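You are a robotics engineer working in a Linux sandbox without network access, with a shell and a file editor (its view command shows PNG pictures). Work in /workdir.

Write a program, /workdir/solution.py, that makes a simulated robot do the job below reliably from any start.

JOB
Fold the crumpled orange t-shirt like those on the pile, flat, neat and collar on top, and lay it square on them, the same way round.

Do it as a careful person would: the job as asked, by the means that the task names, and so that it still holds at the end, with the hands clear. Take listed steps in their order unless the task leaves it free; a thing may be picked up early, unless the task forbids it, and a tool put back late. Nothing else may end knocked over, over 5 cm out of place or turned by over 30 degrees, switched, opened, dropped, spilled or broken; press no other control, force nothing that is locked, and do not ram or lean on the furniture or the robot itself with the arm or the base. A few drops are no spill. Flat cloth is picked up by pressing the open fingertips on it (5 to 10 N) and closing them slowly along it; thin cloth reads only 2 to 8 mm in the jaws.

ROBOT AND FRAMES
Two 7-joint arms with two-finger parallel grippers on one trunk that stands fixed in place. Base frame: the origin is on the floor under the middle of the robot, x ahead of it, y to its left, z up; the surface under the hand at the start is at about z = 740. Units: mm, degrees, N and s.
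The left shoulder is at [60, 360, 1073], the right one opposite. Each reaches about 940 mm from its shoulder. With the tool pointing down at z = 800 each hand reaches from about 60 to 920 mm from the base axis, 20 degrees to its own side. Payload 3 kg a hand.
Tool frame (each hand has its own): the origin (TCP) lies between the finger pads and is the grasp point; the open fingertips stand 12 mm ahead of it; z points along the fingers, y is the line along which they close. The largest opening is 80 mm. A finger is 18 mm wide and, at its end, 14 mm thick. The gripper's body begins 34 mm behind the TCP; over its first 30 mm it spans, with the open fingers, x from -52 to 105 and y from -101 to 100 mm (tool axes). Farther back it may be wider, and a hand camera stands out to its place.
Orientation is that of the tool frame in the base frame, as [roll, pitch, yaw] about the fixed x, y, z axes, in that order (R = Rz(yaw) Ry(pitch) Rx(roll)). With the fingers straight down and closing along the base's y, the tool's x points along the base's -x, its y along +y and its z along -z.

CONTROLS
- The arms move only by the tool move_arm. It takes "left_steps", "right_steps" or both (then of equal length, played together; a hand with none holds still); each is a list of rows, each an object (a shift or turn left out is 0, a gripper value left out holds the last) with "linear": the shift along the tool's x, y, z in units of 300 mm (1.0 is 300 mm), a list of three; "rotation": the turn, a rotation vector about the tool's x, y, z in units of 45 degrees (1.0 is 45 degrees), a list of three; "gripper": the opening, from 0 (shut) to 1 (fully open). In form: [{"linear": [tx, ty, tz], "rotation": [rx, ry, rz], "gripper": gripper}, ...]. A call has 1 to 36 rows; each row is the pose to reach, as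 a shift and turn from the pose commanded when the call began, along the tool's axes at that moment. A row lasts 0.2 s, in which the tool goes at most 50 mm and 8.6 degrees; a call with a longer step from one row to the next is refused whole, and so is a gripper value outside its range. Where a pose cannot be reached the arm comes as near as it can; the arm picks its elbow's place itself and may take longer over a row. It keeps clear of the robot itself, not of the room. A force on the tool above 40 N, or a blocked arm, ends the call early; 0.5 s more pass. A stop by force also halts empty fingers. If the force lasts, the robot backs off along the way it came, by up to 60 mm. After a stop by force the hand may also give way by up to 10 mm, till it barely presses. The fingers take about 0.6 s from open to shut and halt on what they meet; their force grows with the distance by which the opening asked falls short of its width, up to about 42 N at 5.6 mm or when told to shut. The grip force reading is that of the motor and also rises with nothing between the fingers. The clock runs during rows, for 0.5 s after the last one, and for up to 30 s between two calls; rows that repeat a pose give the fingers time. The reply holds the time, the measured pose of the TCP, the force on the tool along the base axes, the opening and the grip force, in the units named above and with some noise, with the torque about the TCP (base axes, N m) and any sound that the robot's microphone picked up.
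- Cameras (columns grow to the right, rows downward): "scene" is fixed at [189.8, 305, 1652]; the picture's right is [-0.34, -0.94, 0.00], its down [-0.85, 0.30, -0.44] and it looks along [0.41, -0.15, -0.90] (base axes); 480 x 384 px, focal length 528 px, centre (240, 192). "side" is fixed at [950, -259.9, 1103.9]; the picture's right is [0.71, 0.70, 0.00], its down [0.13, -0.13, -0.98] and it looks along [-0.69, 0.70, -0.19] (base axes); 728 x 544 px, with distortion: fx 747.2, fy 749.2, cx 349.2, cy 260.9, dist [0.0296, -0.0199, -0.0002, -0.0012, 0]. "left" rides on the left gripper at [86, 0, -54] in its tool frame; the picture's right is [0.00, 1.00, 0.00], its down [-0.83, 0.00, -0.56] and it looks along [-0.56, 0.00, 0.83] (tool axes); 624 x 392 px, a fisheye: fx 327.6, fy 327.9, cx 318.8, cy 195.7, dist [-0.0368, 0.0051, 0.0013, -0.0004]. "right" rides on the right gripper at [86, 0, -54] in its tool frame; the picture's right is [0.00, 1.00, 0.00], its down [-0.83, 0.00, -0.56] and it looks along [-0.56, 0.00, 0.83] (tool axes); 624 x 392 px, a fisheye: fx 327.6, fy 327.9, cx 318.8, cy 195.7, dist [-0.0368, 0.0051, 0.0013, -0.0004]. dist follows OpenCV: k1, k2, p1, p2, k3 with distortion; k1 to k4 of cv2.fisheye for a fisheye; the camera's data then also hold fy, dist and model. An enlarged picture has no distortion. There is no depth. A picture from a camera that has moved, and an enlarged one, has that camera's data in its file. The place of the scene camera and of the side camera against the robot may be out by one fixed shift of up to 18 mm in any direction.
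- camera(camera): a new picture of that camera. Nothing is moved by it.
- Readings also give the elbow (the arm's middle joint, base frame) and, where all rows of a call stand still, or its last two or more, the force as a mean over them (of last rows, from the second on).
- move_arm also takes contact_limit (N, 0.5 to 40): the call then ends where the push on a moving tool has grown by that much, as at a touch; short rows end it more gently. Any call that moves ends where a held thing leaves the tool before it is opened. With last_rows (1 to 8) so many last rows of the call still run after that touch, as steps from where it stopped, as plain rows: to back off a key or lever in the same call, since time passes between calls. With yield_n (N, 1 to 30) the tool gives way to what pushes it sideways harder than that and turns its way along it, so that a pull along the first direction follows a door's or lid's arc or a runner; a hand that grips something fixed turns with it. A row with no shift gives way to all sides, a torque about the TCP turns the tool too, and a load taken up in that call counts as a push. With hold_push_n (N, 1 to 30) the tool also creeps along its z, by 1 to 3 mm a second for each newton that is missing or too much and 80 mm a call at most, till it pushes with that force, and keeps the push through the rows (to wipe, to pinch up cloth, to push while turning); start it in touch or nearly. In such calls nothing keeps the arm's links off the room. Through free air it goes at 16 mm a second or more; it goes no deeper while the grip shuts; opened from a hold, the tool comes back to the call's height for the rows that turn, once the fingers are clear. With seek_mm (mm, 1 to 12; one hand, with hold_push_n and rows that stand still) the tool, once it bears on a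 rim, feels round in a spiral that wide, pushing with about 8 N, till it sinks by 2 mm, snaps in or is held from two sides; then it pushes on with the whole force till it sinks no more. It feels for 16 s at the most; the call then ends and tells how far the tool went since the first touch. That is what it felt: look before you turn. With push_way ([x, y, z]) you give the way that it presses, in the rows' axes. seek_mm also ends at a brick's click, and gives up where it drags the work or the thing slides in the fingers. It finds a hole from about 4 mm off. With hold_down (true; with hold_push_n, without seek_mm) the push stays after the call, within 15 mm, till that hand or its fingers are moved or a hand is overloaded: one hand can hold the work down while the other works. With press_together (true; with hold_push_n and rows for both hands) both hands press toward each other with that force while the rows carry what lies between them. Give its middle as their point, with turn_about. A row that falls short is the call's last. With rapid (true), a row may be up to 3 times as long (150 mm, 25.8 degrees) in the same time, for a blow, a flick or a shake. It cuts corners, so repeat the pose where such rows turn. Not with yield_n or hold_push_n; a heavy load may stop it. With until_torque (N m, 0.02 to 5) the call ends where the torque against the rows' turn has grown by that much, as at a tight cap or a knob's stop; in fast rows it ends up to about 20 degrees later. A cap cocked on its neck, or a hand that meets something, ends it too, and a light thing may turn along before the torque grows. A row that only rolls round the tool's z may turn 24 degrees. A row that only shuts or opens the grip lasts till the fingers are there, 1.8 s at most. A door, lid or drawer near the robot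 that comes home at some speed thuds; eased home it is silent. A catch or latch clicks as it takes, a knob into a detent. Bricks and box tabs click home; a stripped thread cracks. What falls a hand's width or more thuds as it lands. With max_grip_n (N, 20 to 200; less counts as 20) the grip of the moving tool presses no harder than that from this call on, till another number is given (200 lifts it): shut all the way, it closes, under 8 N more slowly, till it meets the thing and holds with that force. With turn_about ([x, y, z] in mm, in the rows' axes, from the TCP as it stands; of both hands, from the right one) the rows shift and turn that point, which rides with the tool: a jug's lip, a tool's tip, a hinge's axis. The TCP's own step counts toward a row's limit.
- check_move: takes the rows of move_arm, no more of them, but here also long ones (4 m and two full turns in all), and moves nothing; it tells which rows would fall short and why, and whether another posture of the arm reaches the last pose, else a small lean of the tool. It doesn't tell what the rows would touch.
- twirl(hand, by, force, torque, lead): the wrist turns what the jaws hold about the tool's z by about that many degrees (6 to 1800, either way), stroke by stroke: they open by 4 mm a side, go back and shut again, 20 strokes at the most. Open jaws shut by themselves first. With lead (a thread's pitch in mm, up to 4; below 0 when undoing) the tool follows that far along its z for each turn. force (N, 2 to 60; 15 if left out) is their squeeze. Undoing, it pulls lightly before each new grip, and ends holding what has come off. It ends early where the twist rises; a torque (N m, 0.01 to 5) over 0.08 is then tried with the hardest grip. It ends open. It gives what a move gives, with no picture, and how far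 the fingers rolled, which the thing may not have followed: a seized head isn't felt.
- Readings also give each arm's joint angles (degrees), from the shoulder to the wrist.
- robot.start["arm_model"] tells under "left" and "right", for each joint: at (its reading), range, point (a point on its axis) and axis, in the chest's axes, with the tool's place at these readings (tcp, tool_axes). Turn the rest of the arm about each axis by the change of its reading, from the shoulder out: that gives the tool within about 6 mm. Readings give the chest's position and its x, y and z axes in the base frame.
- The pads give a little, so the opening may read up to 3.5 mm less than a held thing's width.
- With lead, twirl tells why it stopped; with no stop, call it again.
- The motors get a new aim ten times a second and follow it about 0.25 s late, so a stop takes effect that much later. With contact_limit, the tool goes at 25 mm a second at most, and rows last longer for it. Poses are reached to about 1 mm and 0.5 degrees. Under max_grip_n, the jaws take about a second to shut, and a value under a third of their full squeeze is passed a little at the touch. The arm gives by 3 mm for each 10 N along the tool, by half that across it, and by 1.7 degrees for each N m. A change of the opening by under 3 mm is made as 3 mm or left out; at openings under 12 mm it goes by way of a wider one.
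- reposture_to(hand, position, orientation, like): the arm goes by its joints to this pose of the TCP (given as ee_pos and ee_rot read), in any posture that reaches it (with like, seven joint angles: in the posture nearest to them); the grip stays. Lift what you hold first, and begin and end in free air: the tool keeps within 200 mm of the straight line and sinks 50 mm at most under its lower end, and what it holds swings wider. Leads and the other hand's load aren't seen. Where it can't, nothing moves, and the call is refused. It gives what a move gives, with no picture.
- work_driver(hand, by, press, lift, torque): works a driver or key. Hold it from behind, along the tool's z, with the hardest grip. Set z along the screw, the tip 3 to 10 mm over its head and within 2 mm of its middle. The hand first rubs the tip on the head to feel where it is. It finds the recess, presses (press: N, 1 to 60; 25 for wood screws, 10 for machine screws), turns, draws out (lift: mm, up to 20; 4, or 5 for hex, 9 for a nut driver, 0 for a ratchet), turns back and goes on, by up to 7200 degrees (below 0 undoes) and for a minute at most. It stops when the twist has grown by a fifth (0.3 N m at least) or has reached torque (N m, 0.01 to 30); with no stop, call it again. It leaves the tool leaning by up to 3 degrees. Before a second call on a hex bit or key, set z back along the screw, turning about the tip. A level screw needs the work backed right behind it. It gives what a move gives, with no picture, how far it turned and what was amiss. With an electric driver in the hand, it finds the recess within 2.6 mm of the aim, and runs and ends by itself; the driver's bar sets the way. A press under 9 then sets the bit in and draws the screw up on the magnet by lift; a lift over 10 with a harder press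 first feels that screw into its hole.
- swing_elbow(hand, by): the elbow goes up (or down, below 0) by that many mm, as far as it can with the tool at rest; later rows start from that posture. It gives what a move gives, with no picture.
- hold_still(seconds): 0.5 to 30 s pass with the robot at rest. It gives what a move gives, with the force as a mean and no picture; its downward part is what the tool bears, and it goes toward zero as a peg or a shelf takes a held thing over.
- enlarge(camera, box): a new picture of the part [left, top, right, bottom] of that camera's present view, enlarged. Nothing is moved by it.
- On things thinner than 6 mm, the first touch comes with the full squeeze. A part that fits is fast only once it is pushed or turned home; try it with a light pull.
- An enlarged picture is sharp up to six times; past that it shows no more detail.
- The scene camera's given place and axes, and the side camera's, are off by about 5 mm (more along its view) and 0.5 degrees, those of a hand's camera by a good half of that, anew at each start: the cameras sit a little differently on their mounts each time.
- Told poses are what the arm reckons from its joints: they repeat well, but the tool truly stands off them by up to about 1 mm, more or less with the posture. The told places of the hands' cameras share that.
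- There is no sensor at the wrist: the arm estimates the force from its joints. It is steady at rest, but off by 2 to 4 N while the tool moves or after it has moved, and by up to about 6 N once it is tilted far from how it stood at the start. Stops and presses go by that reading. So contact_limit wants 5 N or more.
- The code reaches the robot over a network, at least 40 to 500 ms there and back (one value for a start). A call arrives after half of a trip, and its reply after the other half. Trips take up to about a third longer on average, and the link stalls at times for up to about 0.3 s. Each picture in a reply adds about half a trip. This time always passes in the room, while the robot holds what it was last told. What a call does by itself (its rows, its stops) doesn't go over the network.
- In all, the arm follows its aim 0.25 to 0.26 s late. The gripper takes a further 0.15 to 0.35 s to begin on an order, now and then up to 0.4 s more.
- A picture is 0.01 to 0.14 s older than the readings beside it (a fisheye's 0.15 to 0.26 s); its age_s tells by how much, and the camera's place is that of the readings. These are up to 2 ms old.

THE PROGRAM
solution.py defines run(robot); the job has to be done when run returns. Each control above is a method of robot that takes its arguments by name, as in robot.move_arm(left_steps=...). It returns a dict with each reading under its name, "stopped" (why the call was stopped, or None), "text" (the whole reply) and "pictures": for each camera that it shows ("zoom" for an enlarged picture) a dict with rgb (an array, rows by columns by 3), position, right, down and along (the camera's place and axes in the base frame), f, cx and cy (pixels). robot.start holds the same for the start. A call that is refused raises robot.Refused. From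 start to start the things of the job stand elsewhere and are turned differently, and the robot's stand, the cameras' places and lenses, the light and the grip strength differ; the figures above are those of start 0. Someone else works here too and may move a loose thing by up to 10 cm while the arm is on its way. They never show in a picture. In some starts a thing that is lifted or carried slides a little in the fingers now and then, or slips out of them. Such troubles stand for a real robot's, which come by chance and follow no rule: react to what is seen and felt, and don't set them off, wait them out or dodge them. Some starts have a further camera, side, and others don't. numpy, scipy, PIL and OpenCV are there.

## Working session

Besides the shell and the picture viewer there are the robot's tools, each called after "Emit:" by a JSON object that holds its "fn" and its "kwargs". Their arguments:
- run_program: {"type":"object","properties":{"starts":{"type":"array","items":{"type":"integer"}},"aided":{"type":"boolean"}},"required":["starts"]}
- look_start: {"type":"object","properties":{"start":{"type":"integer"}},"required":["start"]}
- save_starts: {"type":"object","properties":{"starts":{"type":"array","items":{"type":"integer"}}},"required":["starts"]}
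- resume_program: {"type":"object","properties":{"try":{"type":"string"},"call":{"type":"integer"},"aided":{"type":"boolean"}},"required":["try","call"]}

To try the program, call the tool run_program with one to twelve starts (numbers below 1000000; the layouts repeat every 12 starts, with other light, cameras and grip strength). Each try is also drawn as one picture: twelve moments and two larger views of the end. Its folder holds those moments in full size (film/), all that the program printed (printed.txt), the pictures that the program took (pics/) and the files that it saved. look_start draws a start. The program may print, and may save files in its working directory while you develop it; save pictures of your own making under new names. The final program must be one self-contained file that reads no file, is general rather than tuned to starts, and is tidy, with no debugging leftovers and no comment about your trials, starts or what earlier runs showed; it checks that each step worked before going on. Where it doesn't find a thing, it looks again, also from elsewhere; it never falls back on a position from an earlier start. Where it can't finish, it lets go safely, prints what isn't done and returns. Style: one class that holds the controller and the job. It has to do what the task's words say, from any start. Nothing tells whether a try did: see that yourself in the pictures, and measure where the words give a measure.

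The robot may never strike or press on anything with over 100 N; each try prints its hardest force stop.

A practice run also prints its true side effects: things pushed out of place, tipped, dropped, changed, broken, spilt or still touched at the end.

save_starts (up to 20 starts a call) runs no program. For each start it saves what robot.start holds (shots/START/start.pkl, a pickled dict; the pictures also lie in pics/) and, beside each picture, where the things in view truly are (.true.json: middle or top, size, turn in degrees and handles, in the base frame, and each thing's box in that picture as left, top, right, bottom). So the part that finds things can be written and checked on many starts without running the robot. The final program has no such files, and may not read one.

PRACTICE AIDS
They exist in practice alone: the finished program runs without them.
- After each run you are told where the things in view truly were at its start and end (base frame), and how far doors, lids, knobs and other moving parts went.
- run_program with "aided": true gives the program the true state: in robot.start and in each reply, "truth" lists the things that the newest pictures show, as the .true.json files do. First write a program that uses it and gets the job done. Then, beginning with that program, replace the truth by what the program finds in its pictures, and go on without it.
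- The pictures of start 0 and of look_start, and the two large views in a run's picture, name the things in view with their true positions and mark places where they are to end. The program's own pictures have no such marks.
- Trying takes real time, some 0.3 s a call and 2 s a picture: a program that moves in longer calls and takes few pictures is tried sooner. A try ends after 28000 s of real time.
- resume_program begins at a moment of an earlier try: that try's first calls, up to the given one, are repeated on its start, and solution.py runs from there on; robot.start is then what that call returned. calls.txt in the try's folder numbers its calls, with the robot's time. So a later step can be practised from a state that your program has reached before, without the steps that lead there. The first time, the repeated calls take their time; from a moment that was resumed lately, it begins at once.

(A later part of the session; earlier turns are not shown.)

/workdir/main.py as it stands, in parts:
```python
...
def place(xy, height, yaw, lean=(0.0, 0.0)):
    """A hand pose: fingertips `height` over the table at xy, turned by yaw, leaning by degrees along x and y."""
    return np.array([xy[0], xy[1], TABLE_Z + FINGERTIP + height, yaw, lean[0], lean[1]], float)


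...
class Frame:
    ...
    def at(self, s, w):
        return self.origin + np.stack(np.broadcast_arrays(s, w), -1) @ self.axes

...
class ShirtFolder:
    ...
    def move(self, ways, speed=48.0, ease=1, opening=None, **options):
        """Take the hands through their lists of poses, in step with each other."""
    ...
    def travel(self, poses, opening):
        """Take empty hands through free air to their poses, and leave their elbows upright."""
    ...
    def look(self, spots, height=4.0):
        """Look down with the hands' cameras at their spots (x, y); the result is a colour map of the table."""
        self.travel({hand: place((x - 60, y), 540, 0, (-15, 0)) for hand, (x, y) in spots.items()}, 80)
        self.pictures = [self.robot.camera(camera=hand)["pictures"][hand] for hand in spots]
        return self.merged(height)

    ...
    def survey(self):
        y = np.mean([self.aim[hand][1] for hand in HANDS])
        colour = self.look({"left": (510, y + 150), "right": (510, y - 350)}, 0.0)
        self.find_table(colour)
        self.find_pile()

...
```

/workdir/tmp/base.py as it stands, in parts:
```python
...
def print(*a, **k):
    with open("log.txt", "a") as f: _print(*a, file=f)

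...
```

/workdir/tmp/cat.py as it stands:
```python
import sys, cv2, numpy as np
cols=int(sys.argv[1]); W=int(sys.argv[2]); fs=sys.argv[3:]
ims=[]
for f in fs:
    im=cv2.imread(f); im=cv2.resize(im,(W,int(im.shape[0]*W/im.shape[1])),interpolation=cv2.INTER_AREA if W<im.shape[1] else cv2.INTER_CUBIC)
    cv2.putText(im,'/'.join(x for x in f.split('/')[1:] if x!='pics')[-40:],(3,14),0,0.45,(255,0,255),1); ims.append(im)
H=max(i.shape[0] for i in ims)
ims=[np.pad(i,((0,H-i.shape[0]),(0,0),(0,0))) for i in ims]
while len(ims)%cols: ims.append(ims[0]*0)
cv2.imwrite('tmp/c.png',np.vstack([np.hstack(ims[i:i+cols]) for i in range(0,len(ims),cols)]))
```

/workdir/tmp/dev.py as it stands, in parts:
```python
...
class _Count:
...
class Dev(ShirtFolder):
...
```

```bash
cd /workdir && sed -n 305,352p main.py; ls runs/014_start2 runs/014_start2/pics runs/014_start2/film; cat runs/014_start2/log.txt | cut -c1-200
```

```text
    def find_table(self, colour):
        cloth = np.any(blobs(self.orange(colour), 40000), axis=0).astype(np.uint8)
        grey = cv2.blur(colour.min(axis=2), (3, 3))
        bright = np.percentile(grey[(cv2.dilate(cloth, disc(60)) > cv2.dilate(cloth, disc(30)))], 60)
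        top = (grey > 0.66 * bright) | (cv2.dilate(cloth, disc(12)) > 0)
        top = blobs(cv2.morphologyEx(top.astype(np.uint8), cv2.MORPH_OPEN, disc(10)))[0]
        self.near_edge = np.median(np.where(top, MAP_X, np.inf).min(axis=0)[top.any(axis=0)])
        front = top.any(axis=1) & (MAP_X[:, 0] < self.near_edge + 350)
        self.left_edge = np.median(np.where(top, MAP_Y, -np.inf).max(axis=1)[front])
        self.right_edge = np.median(np.where(top, MAP_Y, np.inf).min(axis=1)[front])
        self.note("table", self.near_edge, self.left_edge, self.right_edge)

    def find_pile(self):
        def fill(mask):
            (_, _), (a, b), _ = cv2.minAreaRect(np.float32(outline_of(mask)))
            return mask.sum() * CELL ** 2 / (a * b)
        mask = max(blobs(self.orange(self.merged(35.0)), 40000), key=fill)
        self.pile, self.pile_size = self.rectangle(mask, 0.0)
        self.pile_mask = cv2.dilate(mask.astype(np.uint8), disc(14)) > 0
        self.note("pile", self.pile.origin, self.pile.angle, self.pile_size)

    @staticmethod
    def rectangle(mask, angle_near):
        centre, (a, b), angle = cv2.minAreaRect(np.float32(outline_of(mask)))
        return Frame(centre, nearest_turn(angle if a > b else angle + 90, angle_near, 180.0)), (max(a, b), min(a, b))

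    def shirt_in(self, colour):
        found = blobs(self.orange(colour) & ~self.pile_mask & (MAP_Y > self.right_edge))
        if not found:
            raise Setback("the shirt is not in view")
        self.note("map", colour, found[0])
        return found[0]

    def look_at_work(self, height=4.0):
        x, y = self.work
        return self.shirt_in(self.look({"left": (x + 80, y + 500), "right": (x + 40, y)}, height))

    @staticmethod
    def tips(mask):
        """The pointed ends of an outline, most prominent first."""
        outline, middle = outline_of(mask), points_of(mask).mean(axis=0)
        kernel = disc(70).astype(np.float32)
        around = cv2.filter2D(mask.astype(np.float32), -1, kernel / kernel.sum())
        score = np.linalg.norm(outline - middle, axis=1) - 400 * sample(around, outline)
        found = []
        while len(found) < 4 and np.isfinite(score.max()):
            found.append(outline[np.argmax(score)])
runs/014_start2:
calls.txt
film
film.png
full.txt
log.txt
map01.png
map02.png
map03.png
map04.png
map05.png
map06.png
map07.png
map08.png
pics
printed.txt
solution.py

runs/014_start2/film:
00_0s.png
01_21s.png
02_39s.png
03_52s.png
04_76s.png
05_94s.png
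06_115s.png
07_139s.png
08_167s.png
09_186s.png
10_228s.png
11_270s.png

runs/014_start2/pics:
000_left.json
000_left.png
000_right.json
000_right.png
000_scene.json
000_scene.png
000_side.json
000_side.png
002_left.json
002_left.png
003_right.json
003_right.png
017_side.json
017_side.png
025_left.json
025_left.png
036_side.json
036_side.png
039_side.json
039_side.png
044_left.json
044_left.png
045_right.json
045_right.png
058_side.json
058_side.png
061_side.json
061_side.png
066_left.json
066_left.png
067_right.json
067_right.png
078_side.json
078_side.png
083_left.json
083_left.png
084_right.json
084_right.png
098_side.json
098_side.png
104_left.json
104_left.png
105_right.json
105_right.png
120_side.json
120_side.png
122_side.json
122_side.png
129_right.json
129_right.png
136_side.json
136_side.png
139_right.json
139_right.png
  #1 t=2.2 (1) l[450,104,1292] F[1,3,0] o79.9 j[12,91,108,30] r[450,-396,1291] F[0,-1,-1] o79.9 j[-3,103,110,-4]
table 316.0 578.0 -732.0
pile [ 522. -445.] 0.0 (356.0, 282.0)
work [ 530. -170.]
map 1 after call 3
  #4 t=7.9 (11) l[457,258,862] F[1,1,1] o45.9 j[-1,154,24,-55] r[439,-123,862] F[-1,1,-1] o45.9 j[6,148,26,-80]
  #5 t=9.3 (12) l[457,257,782] F[-1,2,0] o45.9 j[0,152,11,-55] r[439,-122,782] F[0,0,-1] o45.9 j[4,146,14,-77]
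  #6 t=12.8 (32) l[457,258,756] F[2,2,4] o45.9 j[0,151,7,-55] r[440,-122,757] F[-2,-1,1] o45.9 j[3,144,11,-76]
  #7 t=14.5 (46) l[457,258,756] F[1,0,3] o45.9 j[0,151,7,-55] r[439,-122,757] F[-1,-1,0] o46.2 j[3,145,11,-76]
  #8 t=15.5 (55) l[457,258,755] F[-1,0,7] o45.9 j[0,151,7,-55] r[440,-122,757] F[-1,-1,2] o45.9 j[3,145,10,-76]
  #9 t=21.3 (94) l[458,258,755] F[3,2,5] o22.9 j[1,151,7,-56] r[439,-122,757] F[-1,-1,3] o23.3 j[3,145,10,-76]
  #10 t=27.1 (135) l[457,257,755] F[1,2,6] o4.4 j[0,151,6,-56] r[440,-122,757] F[0,-2,3] o5.2 j[3,145,10,-77]
  #11 t=33.4 (200) l[818,413,1442] F[0,0,0] o4.1 j[-9,49,60,-96] r[820,-15,1442] F[-1,3,-3] o4.4 j[7,47,30,-63]
  snap 12
  #13 t=38.6 (250) l[340,415,1061] F[0,1,-2] o4.1 j[-11,163,68,-92] r[340,-15,1062] F[1,1,-1] o3.0 j[15,139,59,-43]
  #14 t=40.0 (264) l[340,415,1061] F[0,2,-1] o40.3 j[-11,163,68,-92] r[340,-15,1062] F[1,1,-2] o3.0 j[15,139,59,-43]
  #15 t=41.8 (277) l[339,415,1141] F[2,1,0] o40.3 j[-9,152,80,-93] r[340,-16,1062] F[1,1,-2] o3.0 j[15,139,59,-43]
  #16 t=43.0 (287) l[339,415,1141] F[1,0,0] o40.3 j[-9,152,80,-93] r[320,-85,1011] F[0,0,-2] o3.0 j[12,154,52,-49]
  #17 t=46.5 (312) l[568,179,1292] F[0,3,0] o79.9 j[21,70,113,22] r[319,-85,1012] F[0,0,-2] o3.0 j[12,154,52,-48]
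map 2 after call 18
shoulder [718.  26.]
  #19 t=50.3 (336) l[717,25,862] F[0,2,1] o50.0 j[17,78,56,35] r[320,-85,1011] F[1,0,-2] o3.0 j[12,154,52,-48]
  #20 t=51.9 (345) l[717,25,764] F[0,1,1] o50.0 j[15,74,49,35] r[319,-85,1012] F[0,-1,-2] o3.0 j[12,154,52,-48]
  #21 t=53.8 (359) l[718,24,755] F[0,1,6] o50.0 j[14,74,48,35] r[319,-85,1012] F[0,-1,-2] o3.0 j[12,154,52,-48]
  #22 t=54.8 (366) l[718,24,755] F[0,1,6] o50.0 j[14,74,48,35] r[319,-85,1012] F[1,-1,-2] o3.0 j[12,154,52,-48]
  #23 t=56.7 (379) l[718,24,755] F[-1,2,6] o22.6 j[14,74,48,35] r[319,-85,1012] F[0,-1,-2] o3.0 j[12,154,52,-48]
  #24 t=62.5 (411) l[718,24,755] F[1,1,5] o6.7 j[14,74,48,35] r[320,-85,1012] F[0,-1,-2] o3.0 j[12,154,52,-48]
  #25 t=69.0 (469) l[923,399,1353] F[1,1,1] o4.4 j[0,49,31,87] r[854,-146,1233] F[-1,2,-1] o3.0 j[-2,47,63,-76]
  snap 26
  #27 t=76.1 (525) l[340,400,771] F[1,1,1] o4.1 j[0,164,23,81] r[400,-145,768] F[0,0,0] o3.0 j[2,153,8,-55]
  snap 28
  #29 t=78.0 (540) l[340,400,772] F[1,1,1] o40.0 j[0,164,23,81] r[400,-145,768] F[0,0,0] o40.0 j[2,153,8,-55]
  #30 t=80.0 (553) l[307,400,851] F[0,3,0] o40.0 j[-1,164,51,81] r[367,-145,848] F[0,0,-1] o40.0 j[5,161,20,-55]
  #31 t=83.6 (558) l[548,328,1292] F[1,2,1] o79.9 j[-2,83,111,3] r[510,-171,1292] F[0,0,-1] o79.9 j[1,85,110,22]
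map 3 after call 33
chest [466. 514.] 102.0 81.3562 75.18019
hem [774.  -96.5] 87.8 1.5 -4.1
spots [620.5 484.5] [679.7 -75.9] 563.5
  #34 t=89.0 (565) l[620,484,862] F[1,1,1] o44.0 j[-5,122,35,-99] r[679,-76,862] F[1,0,-1] o44.0 j[7,96,47,-68]
  #35 t=90.8 (567) l[620,484,764] F[1,0,2] o44.0 j[-3,120,25,-100] r[680,-77,765] F[1,0,1] o44.0 j[6,93,39,-67]
  #36 t=93.0 (579) l[621,484,755] F[1,1,2] o44.0 j[-3,120,24,-100] r[680,-76,756] F[1,-1,2] o44.0 j[6,93,38,-67]
  #37 t=94.2 (586) l[621,484,755] F[1,1,2] o44.0 j[-3,120,24,-100] r[680,-76,755] F[0,-2,8] o44.0 j[6,92,38,-67]
  #38 t=95.2 (591) l[621,484,755] F[1,1,5] o44.0 j[-3,120,24,-100] r[680,-76,755] F[0,-2,8] o44.0 j[6,92,38,-67]
  #39 t=97.3 (606) l[621,484,755] F[2,0,7] o21.5 j[-3,120,24,-100] r[680,-75,755] F[-2,-1,8] o20.7 j[6,93,38,-67]
  #40 t=103.1 (646) l[621,484,755] F[1,2,7] o4.4 j[-3,119,24,-100] r[680,-75,756] F[-2,-1,7] o4.4 j[6,93,38,-67]
  #41 t=108.8 (693) l[926,425,1290] F[1,2,0] o4.1 j[0,47,41,-94] r[853,-144,1220] F[0,1,-1] o4.1 j[7,50,62,-73]
  snap 42
  #43 t=115.3 (749) l[402,426,767] F[2,2,2] o4.1 j[-1,162,2,-103] r[412,-145,766] F[0,-1,0] o4.1 j[4,151,9,-50]
  snap 44
  #45 t=117.2 (767) l[402,426,768] F[2,2,2] o40.0 j[-1,162,2,-103] r[411,-145,766] F[0,-1,0] o40.0 j[5,151,9,-50]
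  #46 t=119.2 (777) l[369,426,848] F[0,2,1] o40.0 j[-4,164,33,-101] r[379,-145,846] F[0,0,0] o40.0 j[13,159,20,-55]
  #47 t=122.8 (780) l[550,329,1291] F[0,1,0] o79.9 j[12,82,112,4] r[509,-170,1291] F[1,-1,0] o79.9 j[11,85,110,22]
map 4 after call 49
chest [512. 486.] 91.5 83.206406 77.85458
hem [ 754.5 -191.3] 86.9 4.2 1.0
near fold [135. 127. 122. 117. 110. 104.  99.  96.  98. 109. 122. 132.]
spots -179.2 -146.2 -656.2 -40.1
  #50 t=128.8 (787) l[838,309,861] F[0,2,1] o37.7 j[16,58,64,-80] r[726,-165,862] F[0,-1,-1] o38.5 j[13,92,49,-66]
  #51 t=130.4 (791) l[838,310,763] F[1,1,0] o37.7 j[15,54,58,-81] r[727,-166,764] F[1,0,0] o38.5 j[11,89,41,-66]
  #52 t=132.6 (804) l[839,310,757] F[-1,0,2] o37.7 j[15,52,58,-81] r[727,-166,756] F[0,0,2] o38.5 j[11,89,40,-65]
  #53 t=133.8 (812) l[838,310,757] F[0,1,2] o37.7 j[15,53,58,-81] r[727,-166,755] F[-1,0,6] o38.5 j[11,89,40,-65]
  #54 t=134.9 (817) l[839,310,756] F[-2,2,7] o37.7 j[15,53,58,-81] r[727,-166,755] F[0,-1,7] o38.5 j[11,89,40,-65]
  #55 t=136.7 (829) l[838,310,756] F[1,2,7] o18.1 j[15,53,58,-81] r[728,-166,755] F[0,1,7] o18.9 j[11,89,40,-65]
  #56 t=138.9 (846) l[838,310,756] F[2,1,8] o3.0 j[15,53,58,-81] r[727,-165,755] F[-1,0,7] o3.0 j[11,89,40,-65]
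  #57 t=142.6 (884) l[568,312,769] F[-2,1,2] o3.0 j[14,132,20,-70] r[669,-165,767] F[0,0,0] o3.0 j[12,105,33,-62]
  snap 58
  #59 t=145.2 (905) l[568,312,768] F[1,1,2] o40.0 j[14,132,20,-70] r[669,-165,767] F[0,0,-1] o40.0 j[12,104,34,-63]
  #60 t=147.2 (919) l[510,312,848] F[2,1,0] o40.0 j[24,146,25,-77] r[610,-164,847] F[1,0,0] o40.0 j[15,120,35,-62]
  #61 t=150.6 (924) l[551,328,1291] F[2,2,1] o79.9 j[24,82,112,4] r[508,-170,1291] F[0,-1,0] o79.9 j[15,85,110,21]
map 5 after call 63
packet [ 548.9 -180. ] 89.7 663.0 269.7 -1.4
  #64 t=157.6 (931) l[650,-138,860] F[1,2,1] o61.8 j[40,60,68,-125] r[448,-134,860] F[0,1,0] o61.8 j[20,152,12,70]
  #65 t=159.8 (932) l[649,-137,862] F[1,2,1] o61.8 j[2,64,61,-139] r[449,-135,860] F[-1,1,0] o61.8 j[20,152,12,69]
  #66 t=161.2 (936) l[649,-138,775] F[2,1,1] o61.8 j[3,60,55,-139] r[448,-135,772] F[0,1,0] o61.8 j[6,141,8,104]
  #67 t=163.8 (960) l[649,-138,760] F[0,0,2] o61.8 j[3,59,54,-139] r[449,-135,760] F[0,0,2] o61.8 j[4,139,7,109]
  #68 t=165.5 (976) l[649,-138,759] F[0,2,4] o61.8 j[3,59,54,-139] r[449,-135,760] F[0,0,2] o61.8 j[4,139,7,108]
  #69 t=166.5 (985) l[649,-138,758] F[1,-2,5] o61.8 j[3,59,54,-139] r[449,-135,759] F[0,-1,6] o61.8 j[4,139,7,109]
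  #70 t=168.8 (1004) l[649,-138,759] F[2,1,7] o30.7 j[4,59,54,-139] r[449,-134,759] F[0,1,6] o31.1 j[4,139,7,109]
  #71 t=174.6 (1065) l[649,-138,758] F[0,3,7] o7.8 j[3,59,54,-139] r[449,-135,760] F[0,0,6] o8.1 j[4,139,7,109]
draw 40
  #72 t=176.0 (1079) l[649,-136,781] F[1,1,0] o7.4 j[4,61,56,-139] r[450,-135,782] F[0,0,-1] o8.1 j[6,142,8,100]
  #73 t=181.4 (1135) l[651,306,780] F[-1,1,3] o7.8 j[15,116,30,-164] r[452,306,780] F[0,-1,0] o8.1 j[22,68,50,85]
  snap 74
  #75 t=183.3 (1171) l[651,306,780] F[0,2,2] o39.6 j[15,116,30,-164] r[453,305,779] F[0,0,-1] o40.0 j[22,68,50,85]
  #76 t=185.7 (1197) l[652,384,860] F[2,3,1] o39.6 j[19,118,38,-174] r[453,384,859] F[0,1,-2] o40.0 j[22,44,58,80]
  #77 t=191.5 (1206) l[551,329,1292] F[1,3,1] o79.5 j[14,82,112,4] r[511,-170,1292] F[0,-1,-1] o79.9 j[30,84,110,21]
  #78 t=193.5 (1207) l[551,330,1292] F[0,2,1] o79.5 j[14,82,112,4] r[510,-170,1292] F[0,-1,-1] o79.9 j[30,84,110,21]
map 6 after call 80
packet [563.3 102.5] 93.8 367.0 288.0 0.8
aside 30
  #81 t=200.4 (1217) l[676,127,861] F[1,2,1] o61.4 j[27,101,47,-142] r[449,108,861] F[0,0,0] o62.2 j[29,119,33,84]
  #82 t=201.8 (1221) l[676,126,862] F[0,1,1] o61.4 j[12,102,45,-150] r[449,108,861] F[0,0,0] o62.2 j[29,119,33,84]
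  #83 t=203.5 (1223) l[676,126,861] F[2,2,2] o61.4 j[12,102,44,-149] r[448,109,862] F[-1,0,0] o62.2 j[8,120,28,73]
  #84 t=204.9 (1228) l[677,126,791] F[0,2,2] o61.4 j[11,100,38,-148] r[449,110,790] F[-1,0,0] o62.2 j[3,118,21,79]
  #85 t=208.9 (1266) l[677,126,762] F[1,2,6] o61.8 j[10,99,36,-147] r[449,109,761] F[0,0,1] o62.2 j[1,116,18,81]
  #86 t=210.6 (1283) l[677,126,763] F[0,3,4] o61.4 j[10,99,36,-147] r[450,109,761] F[0,0,2] o62.2 j[1,116,18,80]
  #87 t=211.6 (1296) l[677,126,762] F[-1,2,6] o61.8 j[10,99,36,-147] r[449,109,760] F[2,0,6] o61.8 j[1,116,18,81]
  #88 t=213.0 (1321) l[678,126,762] F[0,2,7] o31.1 j[10,99,36,-147] r[449,110,760] F[0,3,5] o31.4 j[1,116,18,81]
  #89 t=218.8 (1413) l[678,125,763] F[-1,2,7] o7.0 j[11,99,36,-147] r[449,109,760] F[0,-1,8] o8.5 j[1,116,18,80]
  #90 t=227.7 (1529) l[595,-44,1158] F[1,2,1] o6.7 j[61,76,87,-38] r[592,-269,1163] F[0,1,-1] o7.0 j[0,112,72,-89]
  #91 t=231.2 (1567) l[706,-300,1168] F[0,0,-1] o6.3 j[44,43,22,-19] r[704,-526,1174] F[-1,1,-2] o7.4 j[-12,71,91,-112]
  snap 92
  #93 t=236.4 (1629) l[372,-300,816] F[1,1,1] o5.9 j[47,77,60,-2] r[371,-528,817] F[0,0,0] o7.4 j[-16,157,28,-149]
  snap 94
  #95 t=238.3 (1646) l[372,-300,816] F[0,1,2] o40.0 j[47,77,60,-3] r[371,-528,816] F[0,0,0] o40.3 j[-16,157,28,-149]
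  #96 t=240.3 (1658) l[333,-300,896] F[1,2,1] o40.0 j[52,83,65,1] r[332,-528,897] F[1,0,0] o40.3 j[-18,164,41,-135]
  #97 t=244.2 (1660) l[450,301,1152] F[0,1,3] o79.9 j[132,134,86,41] r[332,-529,897] F[1,0,0] o40.3 j[-19,164,41,-135]
  #98 t=248.9 (1664) l[450,300,1152] F[2,-1,2] o79.9 j[0,136,74,9] r[332,-528,897] F[1,0,-1] o40.3 j[-19,164,41,-135]
  #99 t=252.5 (1666) l[450,300,1152] F[2,1,1] o79.9 j[0,136,74,9] r[491,-444,1292] F[0,-1,0] o79.9 j[14,94,110,-12]
map 7 after call 100
  #101 t=256.5 (1670) l[450,300,1152] F[1,0,0] o79.9 j[0,136,74,9] r[521,-530,895] F[0,0,0] o69.9 j[2,139,34,-110]
  #102 t=258.0 (1673) l[450,300,1152] F[0,2,0] o79.9 j[0,136,74,9] r[521,-530,826] F[0,0,0] o69.9 j[5,139,24,-108]
  #103 t=261.5 (1698) l[450,300,1152] F[1,2,2] o79.9 j[0,136,74,9] r[522,-530,801] F[0,0,4] o69.9 j[4,138,21,-107]
  #104 t=262.6 (1706) l[450,300,1152] F[1,2,2] o79.9 j[0,136,74,9] r[521,-530,800] F[0,0,5] o69.9 j[4,138,21,-107]
  #105 t=264.2 (1718) l[450,300,1152] F[2,2,2] o79.9 j[0,136,74,9] r[521,-560,798] F[0,1,3] o69.9 j[4,136,22,-110]
  snap 106
  #107 t=266.1 (1732) l[450,300,1152] F[0,-1,1] o79.9 j[0,136,74,9] r[520,-560,858] F[0,0,-1] o69.9 j[5,137,30,-111]
  #108 t=269.5 (1734) l[450,300,1152] F[0,0,0] o79.9 j[0,136,74,9] r[489,-445,1290] F[0,0,-1] o79.9 j[13,95,109,-12]
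map 8 after call 109
```

```bash
cd /workdir && python tmp/grid.py 014 1,2,3,4 1,2,3,4,5,6,7 0.9 420 330
```

```text
(no output)
```

View /workdir/tmp/c.png

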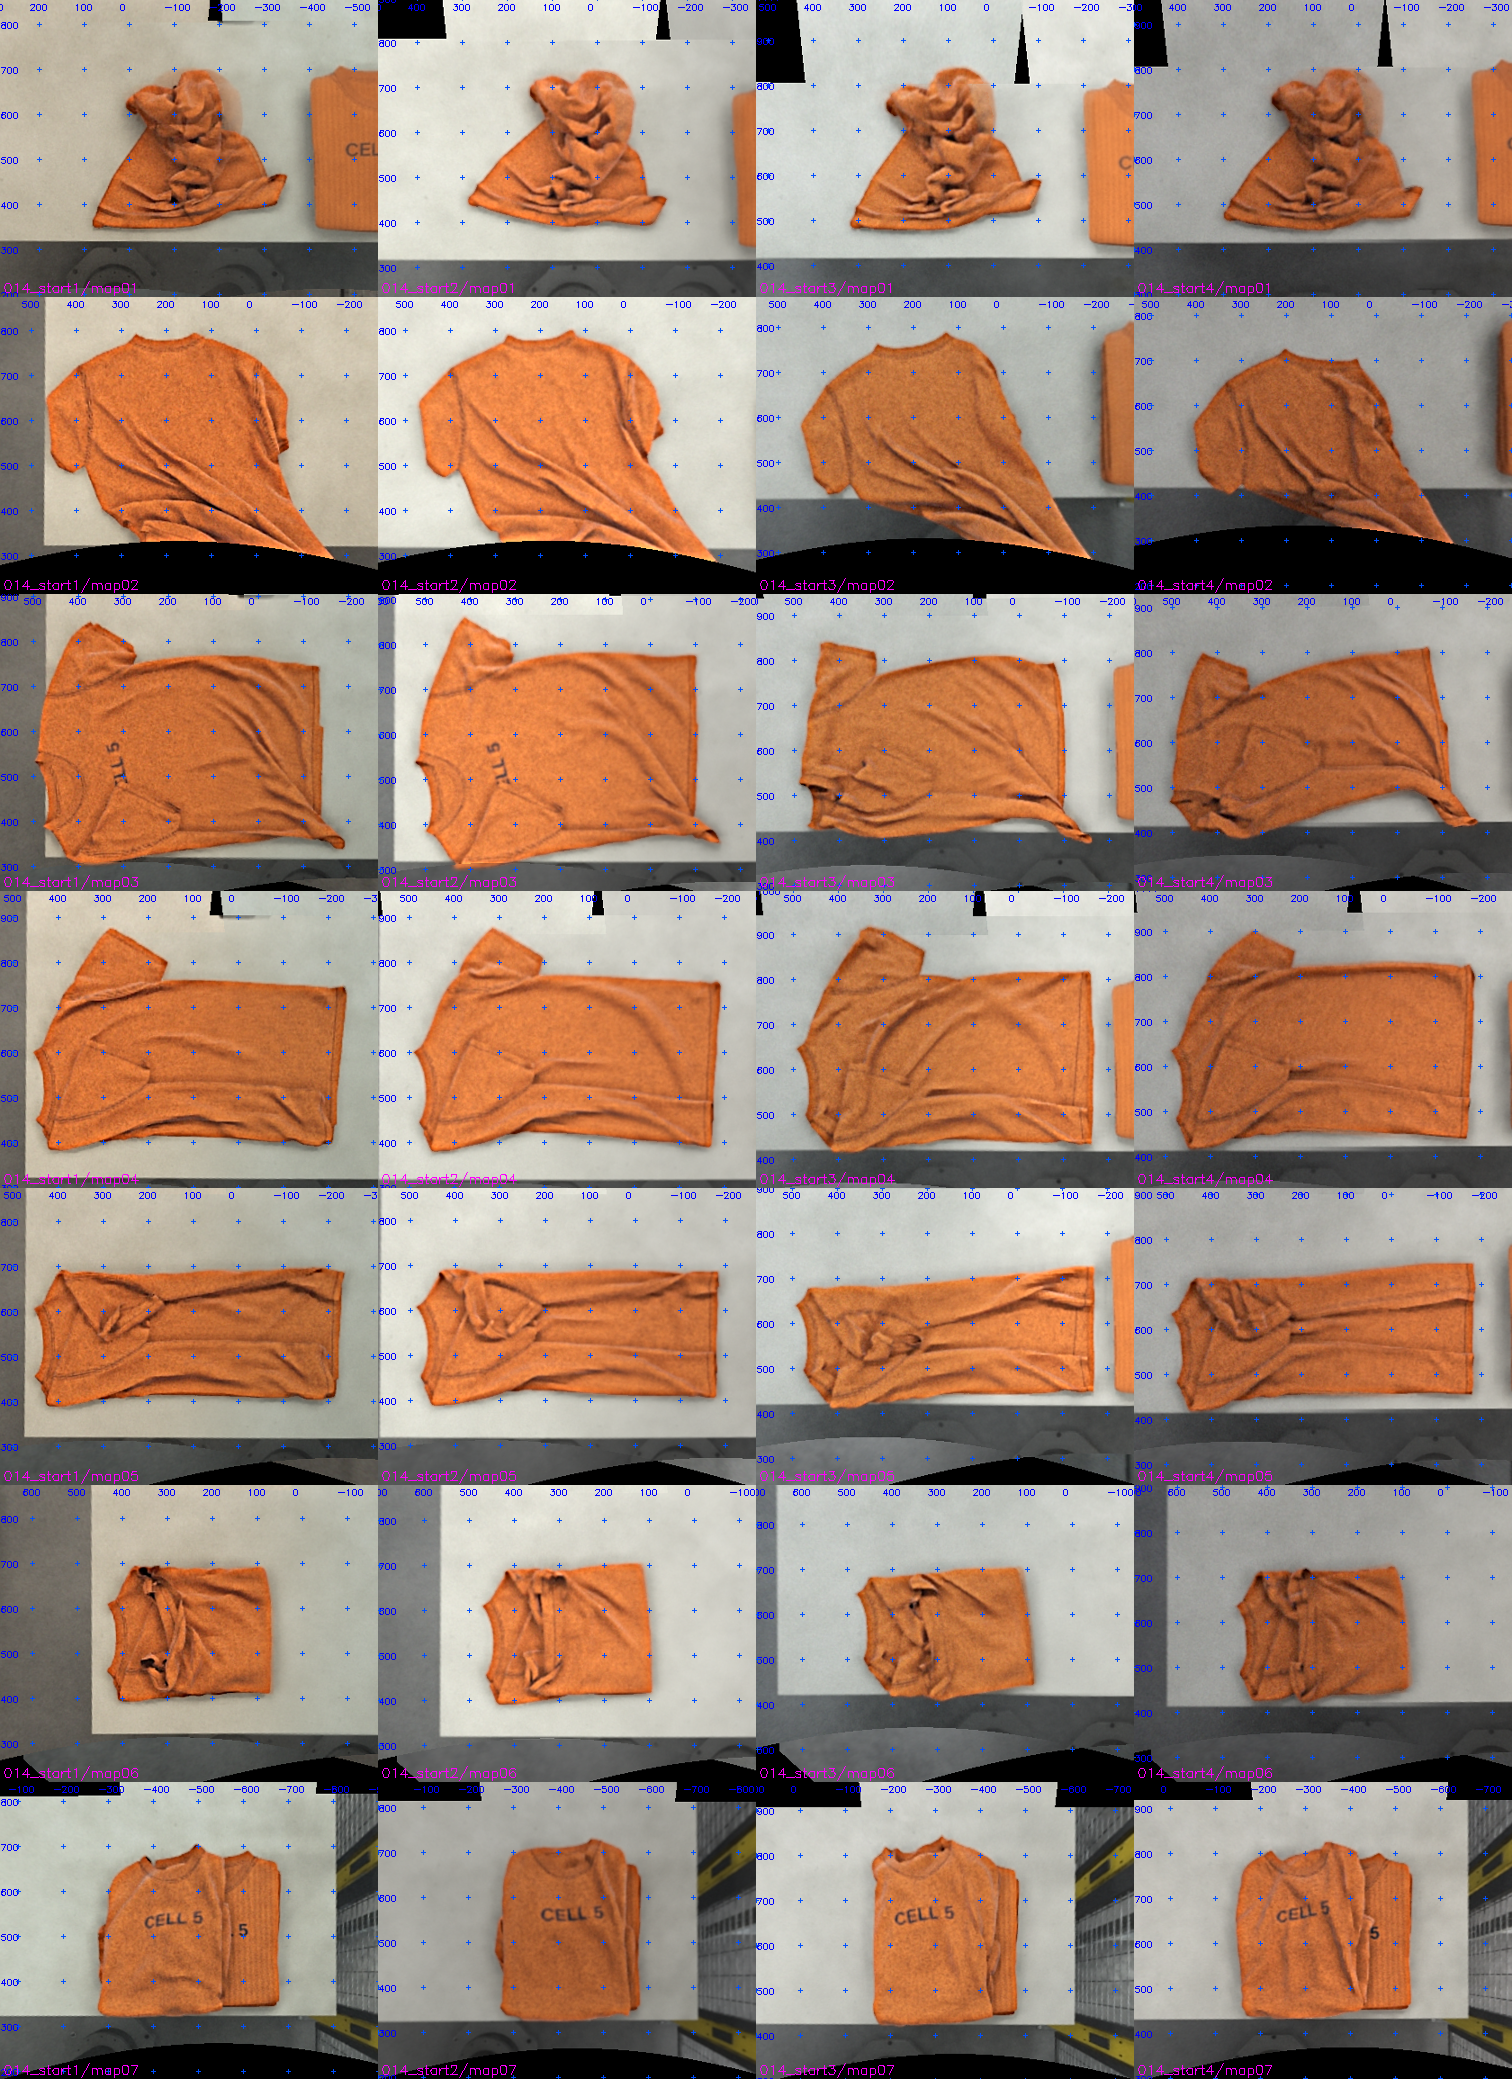

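```bash
cd /workdir && python tmp/grid.py 014 1,2,3 7 2.0 260 240 && cp tmp/c.png tmp/a.png && python tmp/grid.py 014 4,6,9 7 2.0 260 240 && cp tmp/c.png tmp/b.png && python tmp/cat.py 1 1560 tmp/a.png tmp/b.png && cp tmp/c.png tmp/d.png; for s in 1 2 3 4 6 8 9 11; do ls runs/014_start$s/pics | grep -E "side|scene" | grep png | tail -3 | tr '\n' ' '; echo; done
```

```text
117_side.png 119_side.png 133_side.png 
120_side.png 122_side.png 136_side.png 
116_side.png 118_side.png 133_side.png 
115_side.png 117_side.png 132_side.png 
116_side.png 118_side.png 134_side.png 
098_side.png 116_side.png 118_side.png 
094_side.png 113_side.png 115_side.png 
116_side.png 118_side.png 131_side.png 
```

View /workdir/tmp/d.png

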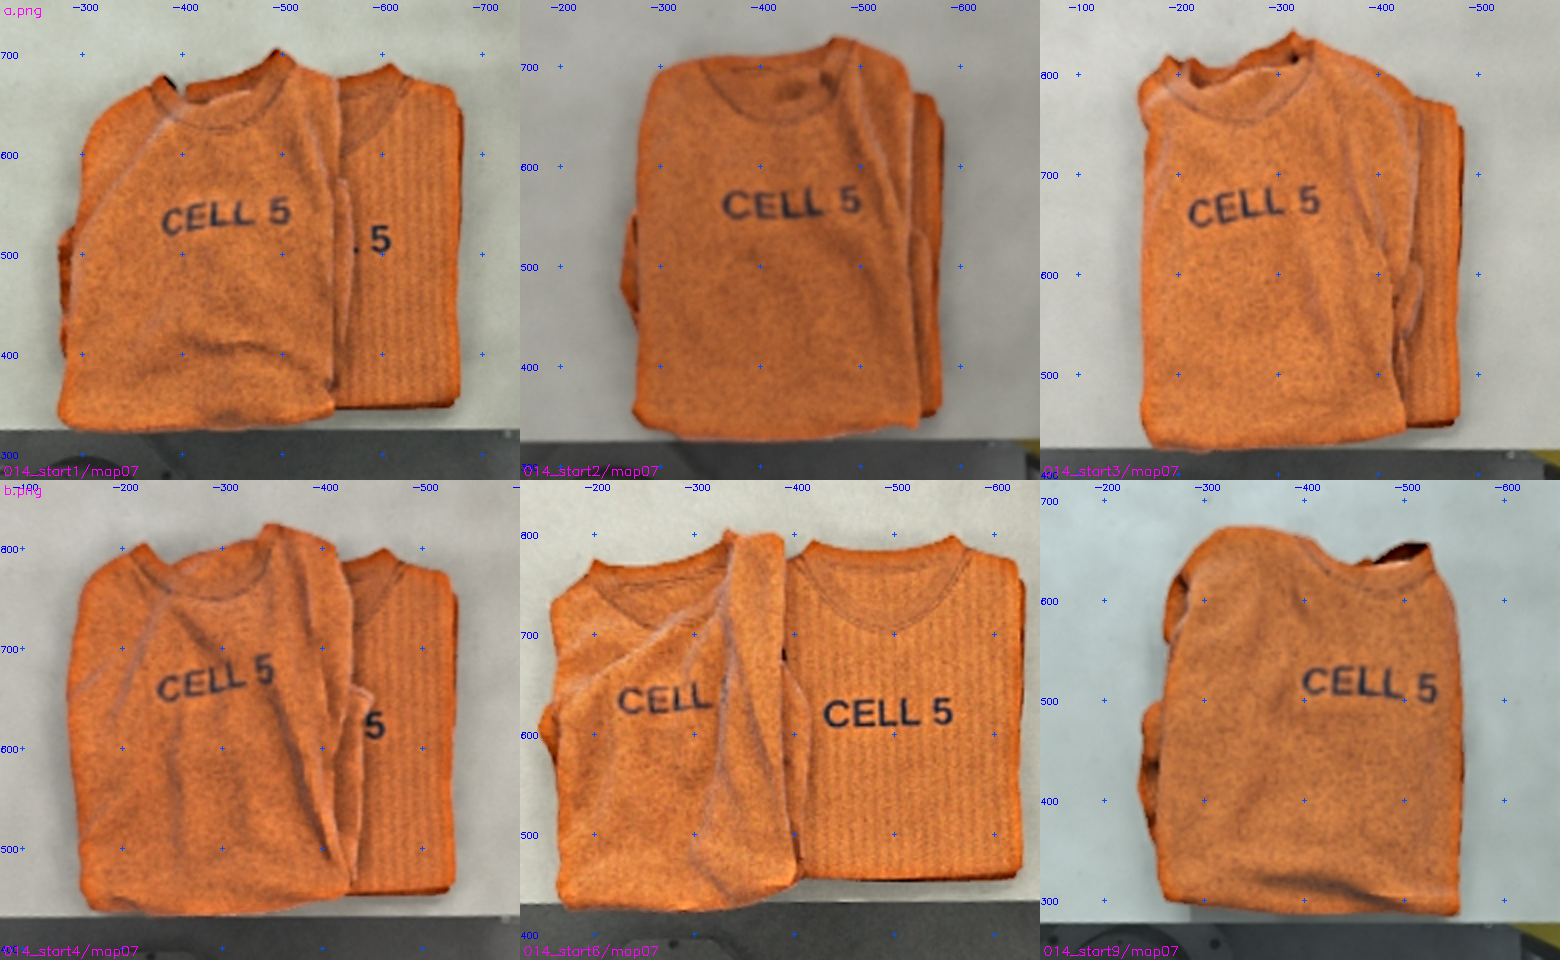

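View /workdir/runs/014_start2/film.png

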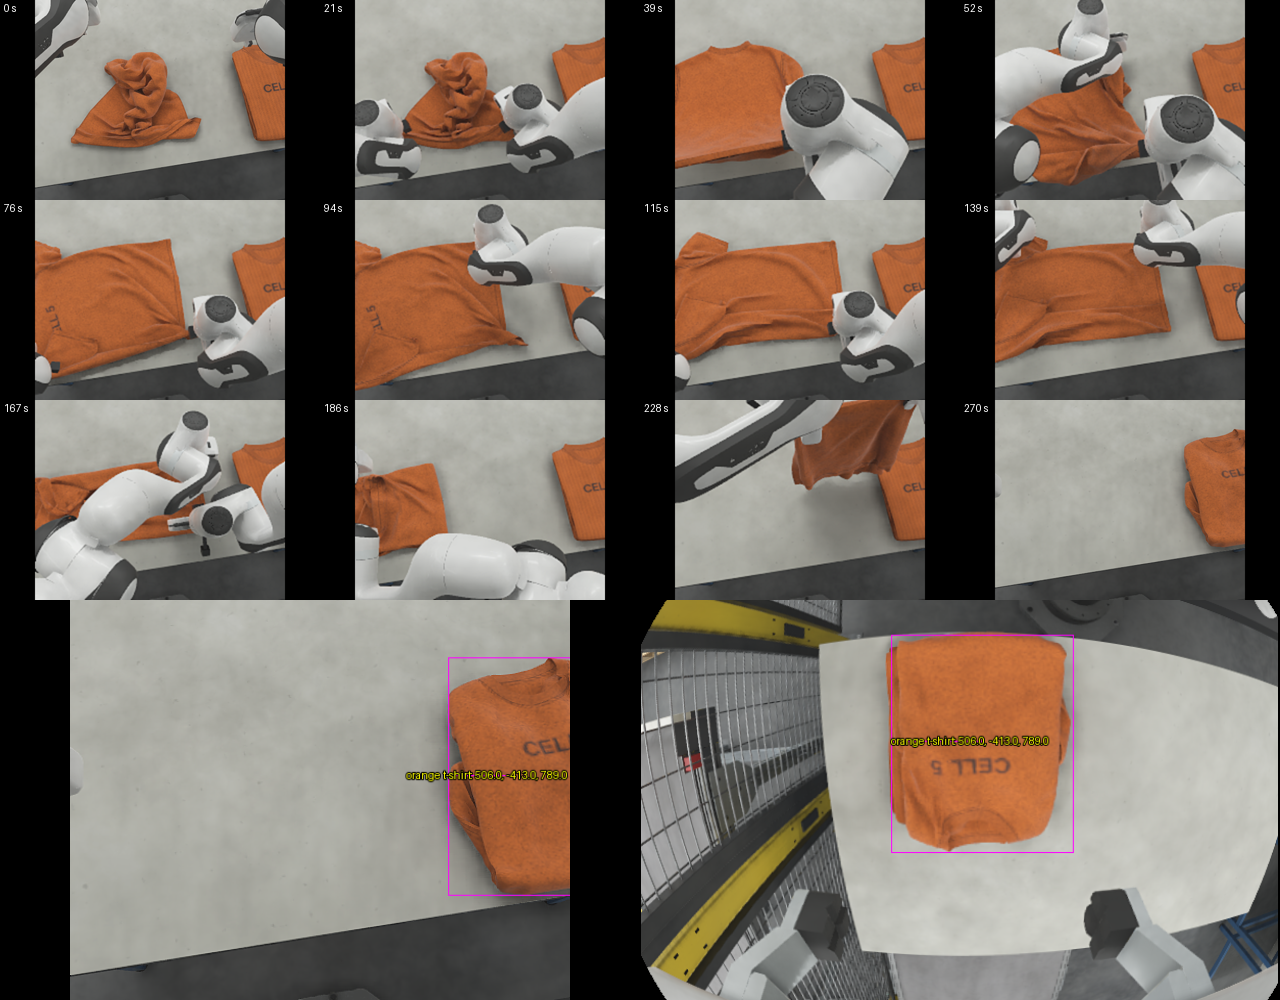

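```bash
cd /workdir && python tmp/cat.py 3 620 runs/014_start1/pics/117_side.png runs/014_start1/pics/119_side.png runs/014_start2/pics/120_side.png runs/014_start2/pics/122_side.png runs/014_start8/pics/116_side.png runs/014_start8/pics/118_side.png runs/014_start9/pics/113_side.png runs/014_start6/pics/116_side.png runs/014_start11/pics/116_side.png
```

```text
(no output)
```

View /workdir/tmp/c.png

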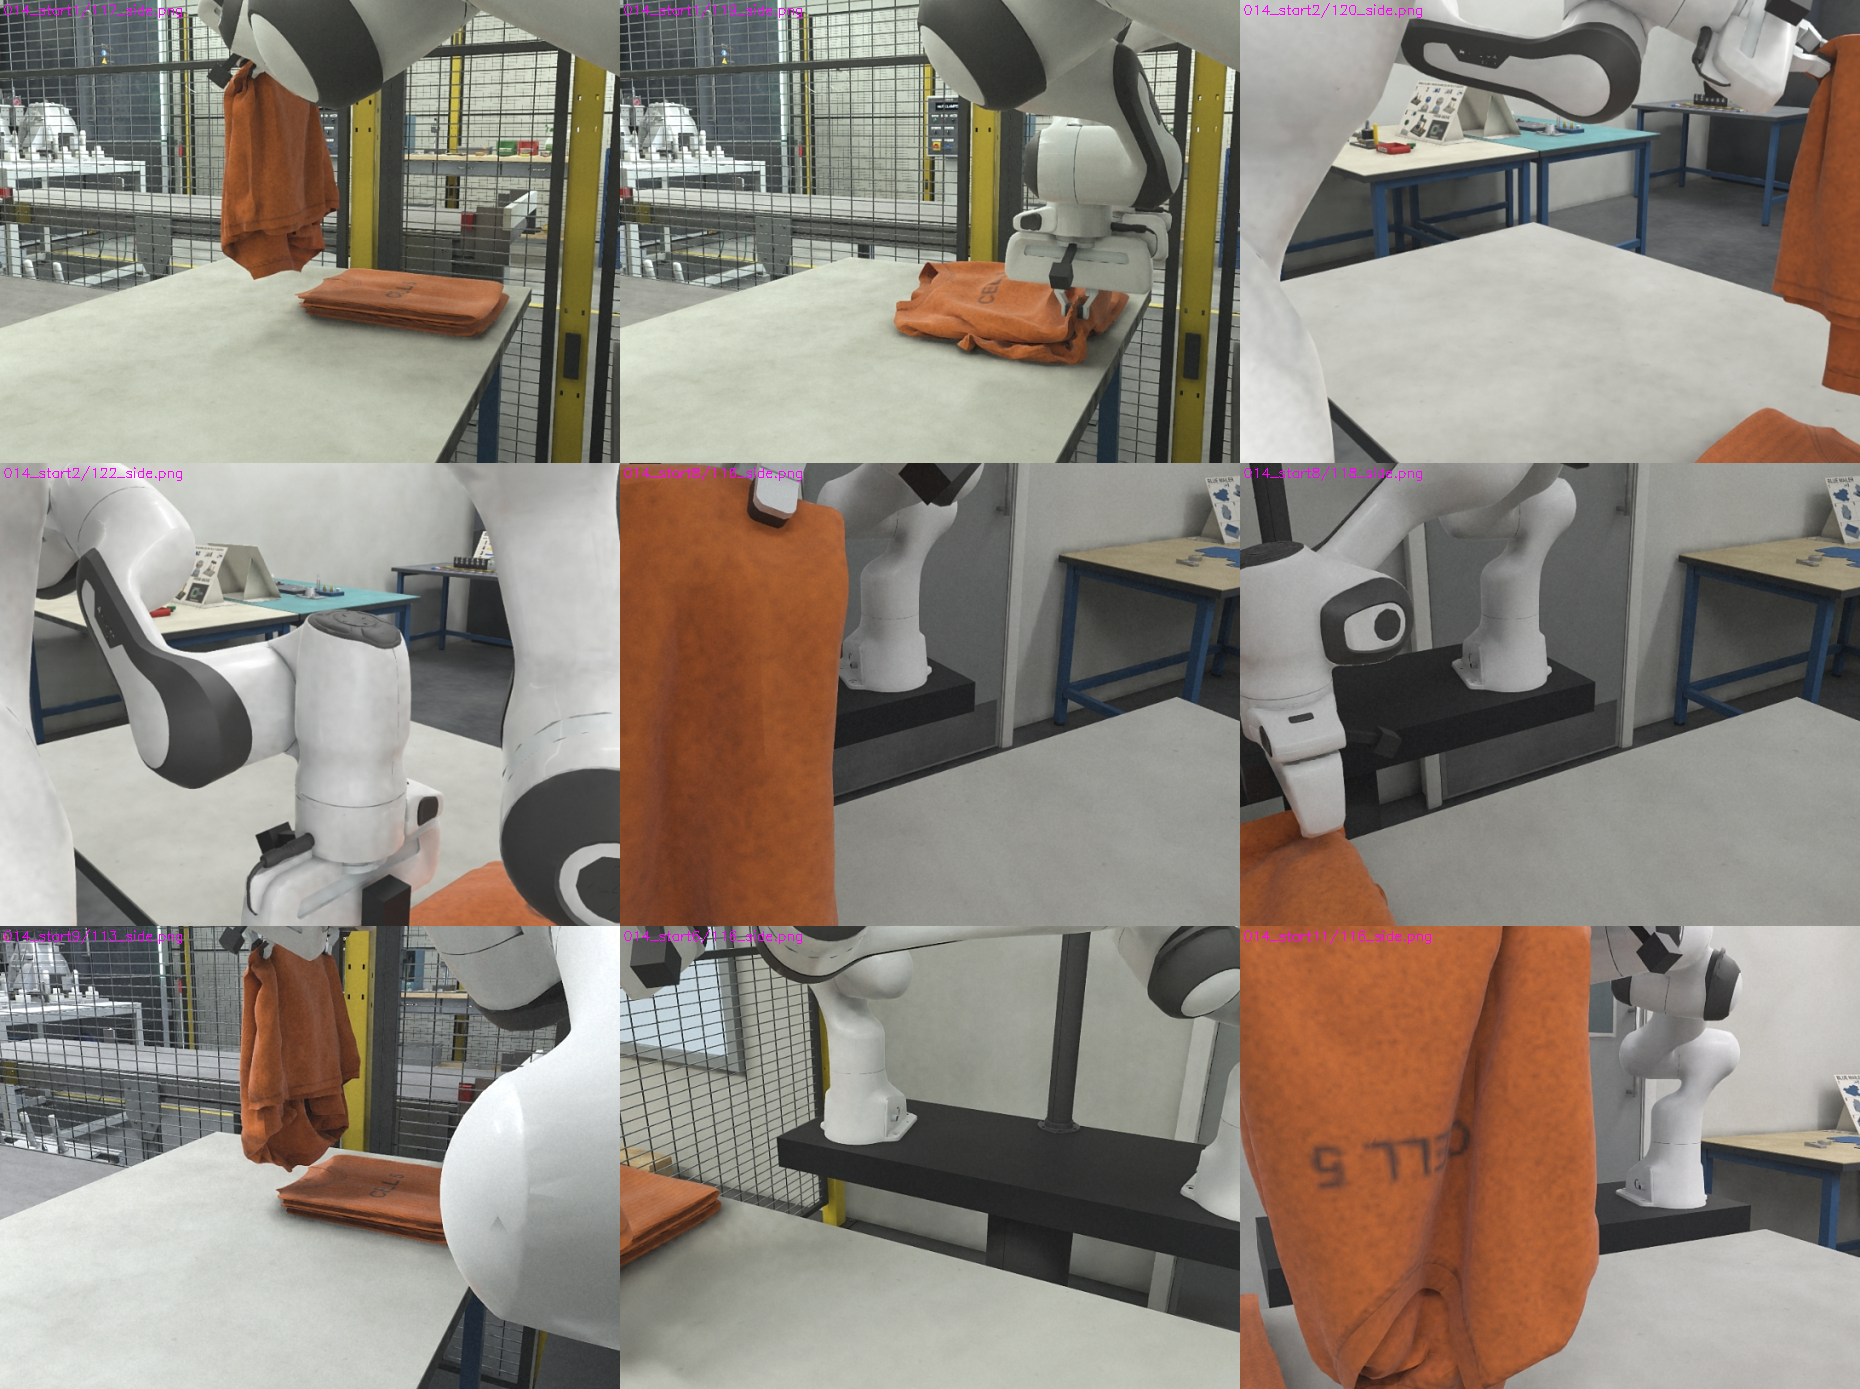

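```bash
cd /workdir && cp main.py tmp/main_v3.py
cat > solution.py <<'EOF'
import time
def run(robot):
    t = time.time()
    for _ in range(6):
        robot.camera(camera="scene")
    print("from", round(t % 10000), "to", round(time.time() % 10000))
    raise RuntimeError("timing probe only")
EOF
```

```text
(no output)
```

Emit:
{"fn": "resume_program", "kwargs": {"try": "014_start1", "call": 1}}

```text
start 1: the program crashed; ended at 3 s after 6 calls; force stops 0; side effects: none; picture: runs/015_start1/film.png
truly, at the start (base frame, mm): orange t-shirt middle [540.0, -131.0, 768.0], its own corners (two of the hem, then the upper outer ends) [[470.0, -351.0, 745.0], [355.0, 77.0, 742.0], [649.0, -94.0, 745.0], [627.0, -167.0, 741.0]], the middle of its top edge [602.0, -103.0, 779.0], 27% lying open; folded orange t-shirt middle [530.0, -544.0, 769.0], turned -89.0 degrees; folded orange t-shirt middle [536.0, -552.0, 749.0], turned -91.0 degrees
truly, at the end (base frame, mm): orange t-shirt middle [540.0, -131.0, 768.0], its own corners (two of the hem, then the upper outer ends) [[470.0, -351.0, 745.0], [355.0, 77.0, 742.0], [649.0, -94.0, 745.0], [627.0, -167.0, 741.0]], the middle of its top edge [602.0, -103.0, 779.0], 27% lying open
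from 4686 to 4689
Traceback (most recent call last):
  File "solution.py", line 7, in run
    raise RuntimeError("timing probe only")
RuntimeError: timing probe only
```

Emit:
{"fn": "resume_program", "kwargs": {"try": "014_start2", "call": 1}}

```text
start 2: the program crashed; ended at 5 s after 6 calls; force stops 0; side effects: none; picture: runs/016_start2/film.png
truly, at the start (base frame, mm): orange t-shirt middle [577.0, 43.0, 768.0], its own corners (two of the hem, then the upper outer ends) [[457.0, -154.0, 745.0], [447.0, 289.0, 742.0], [691.0, 54.0, 745.0], [653.0, -12.0, 741.0]], the middle of its top edge [643.0, 56.0, 779.0], 27% lying open; folded orange t-shirt middle [530.0, -444.0, 769.0], turned -89.0 degrees; folded orange t-shirt middle [536.0, -452.0, 749.0], turned -91.0 degrees
truly, at the end (base frame, mm): orange t-shirt middle [577.0, 43.0, 768.0], its own corners (two of the hem, then the upper outer ends) [[457.0, -154.0, 745.0], [447.0, 289.0, 742.0], [691.0, 54.0, 745.0], [653.0, -12.0, 741.0]], the middle of its top edge [643.0, 56.0, 779.0], 27% lying open
from 4722 to 4726
Traceback (most recent call last):
  File "solution.py", line 7, in run
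    raise RuntimeError("timing probe only")
RuntimeError: timing probe only
```

```bash
cd /workdir && cat main.py tmp/dev.py > solution.py && cat >> solution.py <<'EOF'

def run(robot):
    f = Dev(_Count(robot))
    f.survey()
    p = f.pile
    f.travel({"right": place(p.at(0, -180), 120, 0)}, 0)
    f.move({"right": [place(p.at(0, -180), 26, 0)]}, 30)
    f.move({"right": [place(p.at(0, -125), 26, 0)]}, 4, contact_limit=7)
    print(f.state["right_ee_pos"], f.state["right_contact_force"], f.state["stopped"], p.origin)
    f.move({"right": [place(p.at(0, -190), 26, 0), place(p.at(0, -190), 120, 0)]}, 30)
    for s0, s1, yaw in ((240, 160, 90), (-240, -160, 90)):
        f.move({"right": [place(p.at(s0, -100), 120, yaw), place(p.at(s0, -100), 26, yaw)]}, 40)
        f.move({"right": [place(p.at(s1, -100), 26, yaw)]}, 4, contact_limit=7)
        print(f.state["right_ee_pos"], f.state["right_contact_force"], f.state["stopped"])
        f.move({"right": [place(p.at(s0, -100), 26, yaw), place(p.at(s0, -100), 120, yaw)]}, 30)
    f.look({"right": p.origin})
    raise RuntimeError("probe only")
EOF
```

```text
(no output)
```

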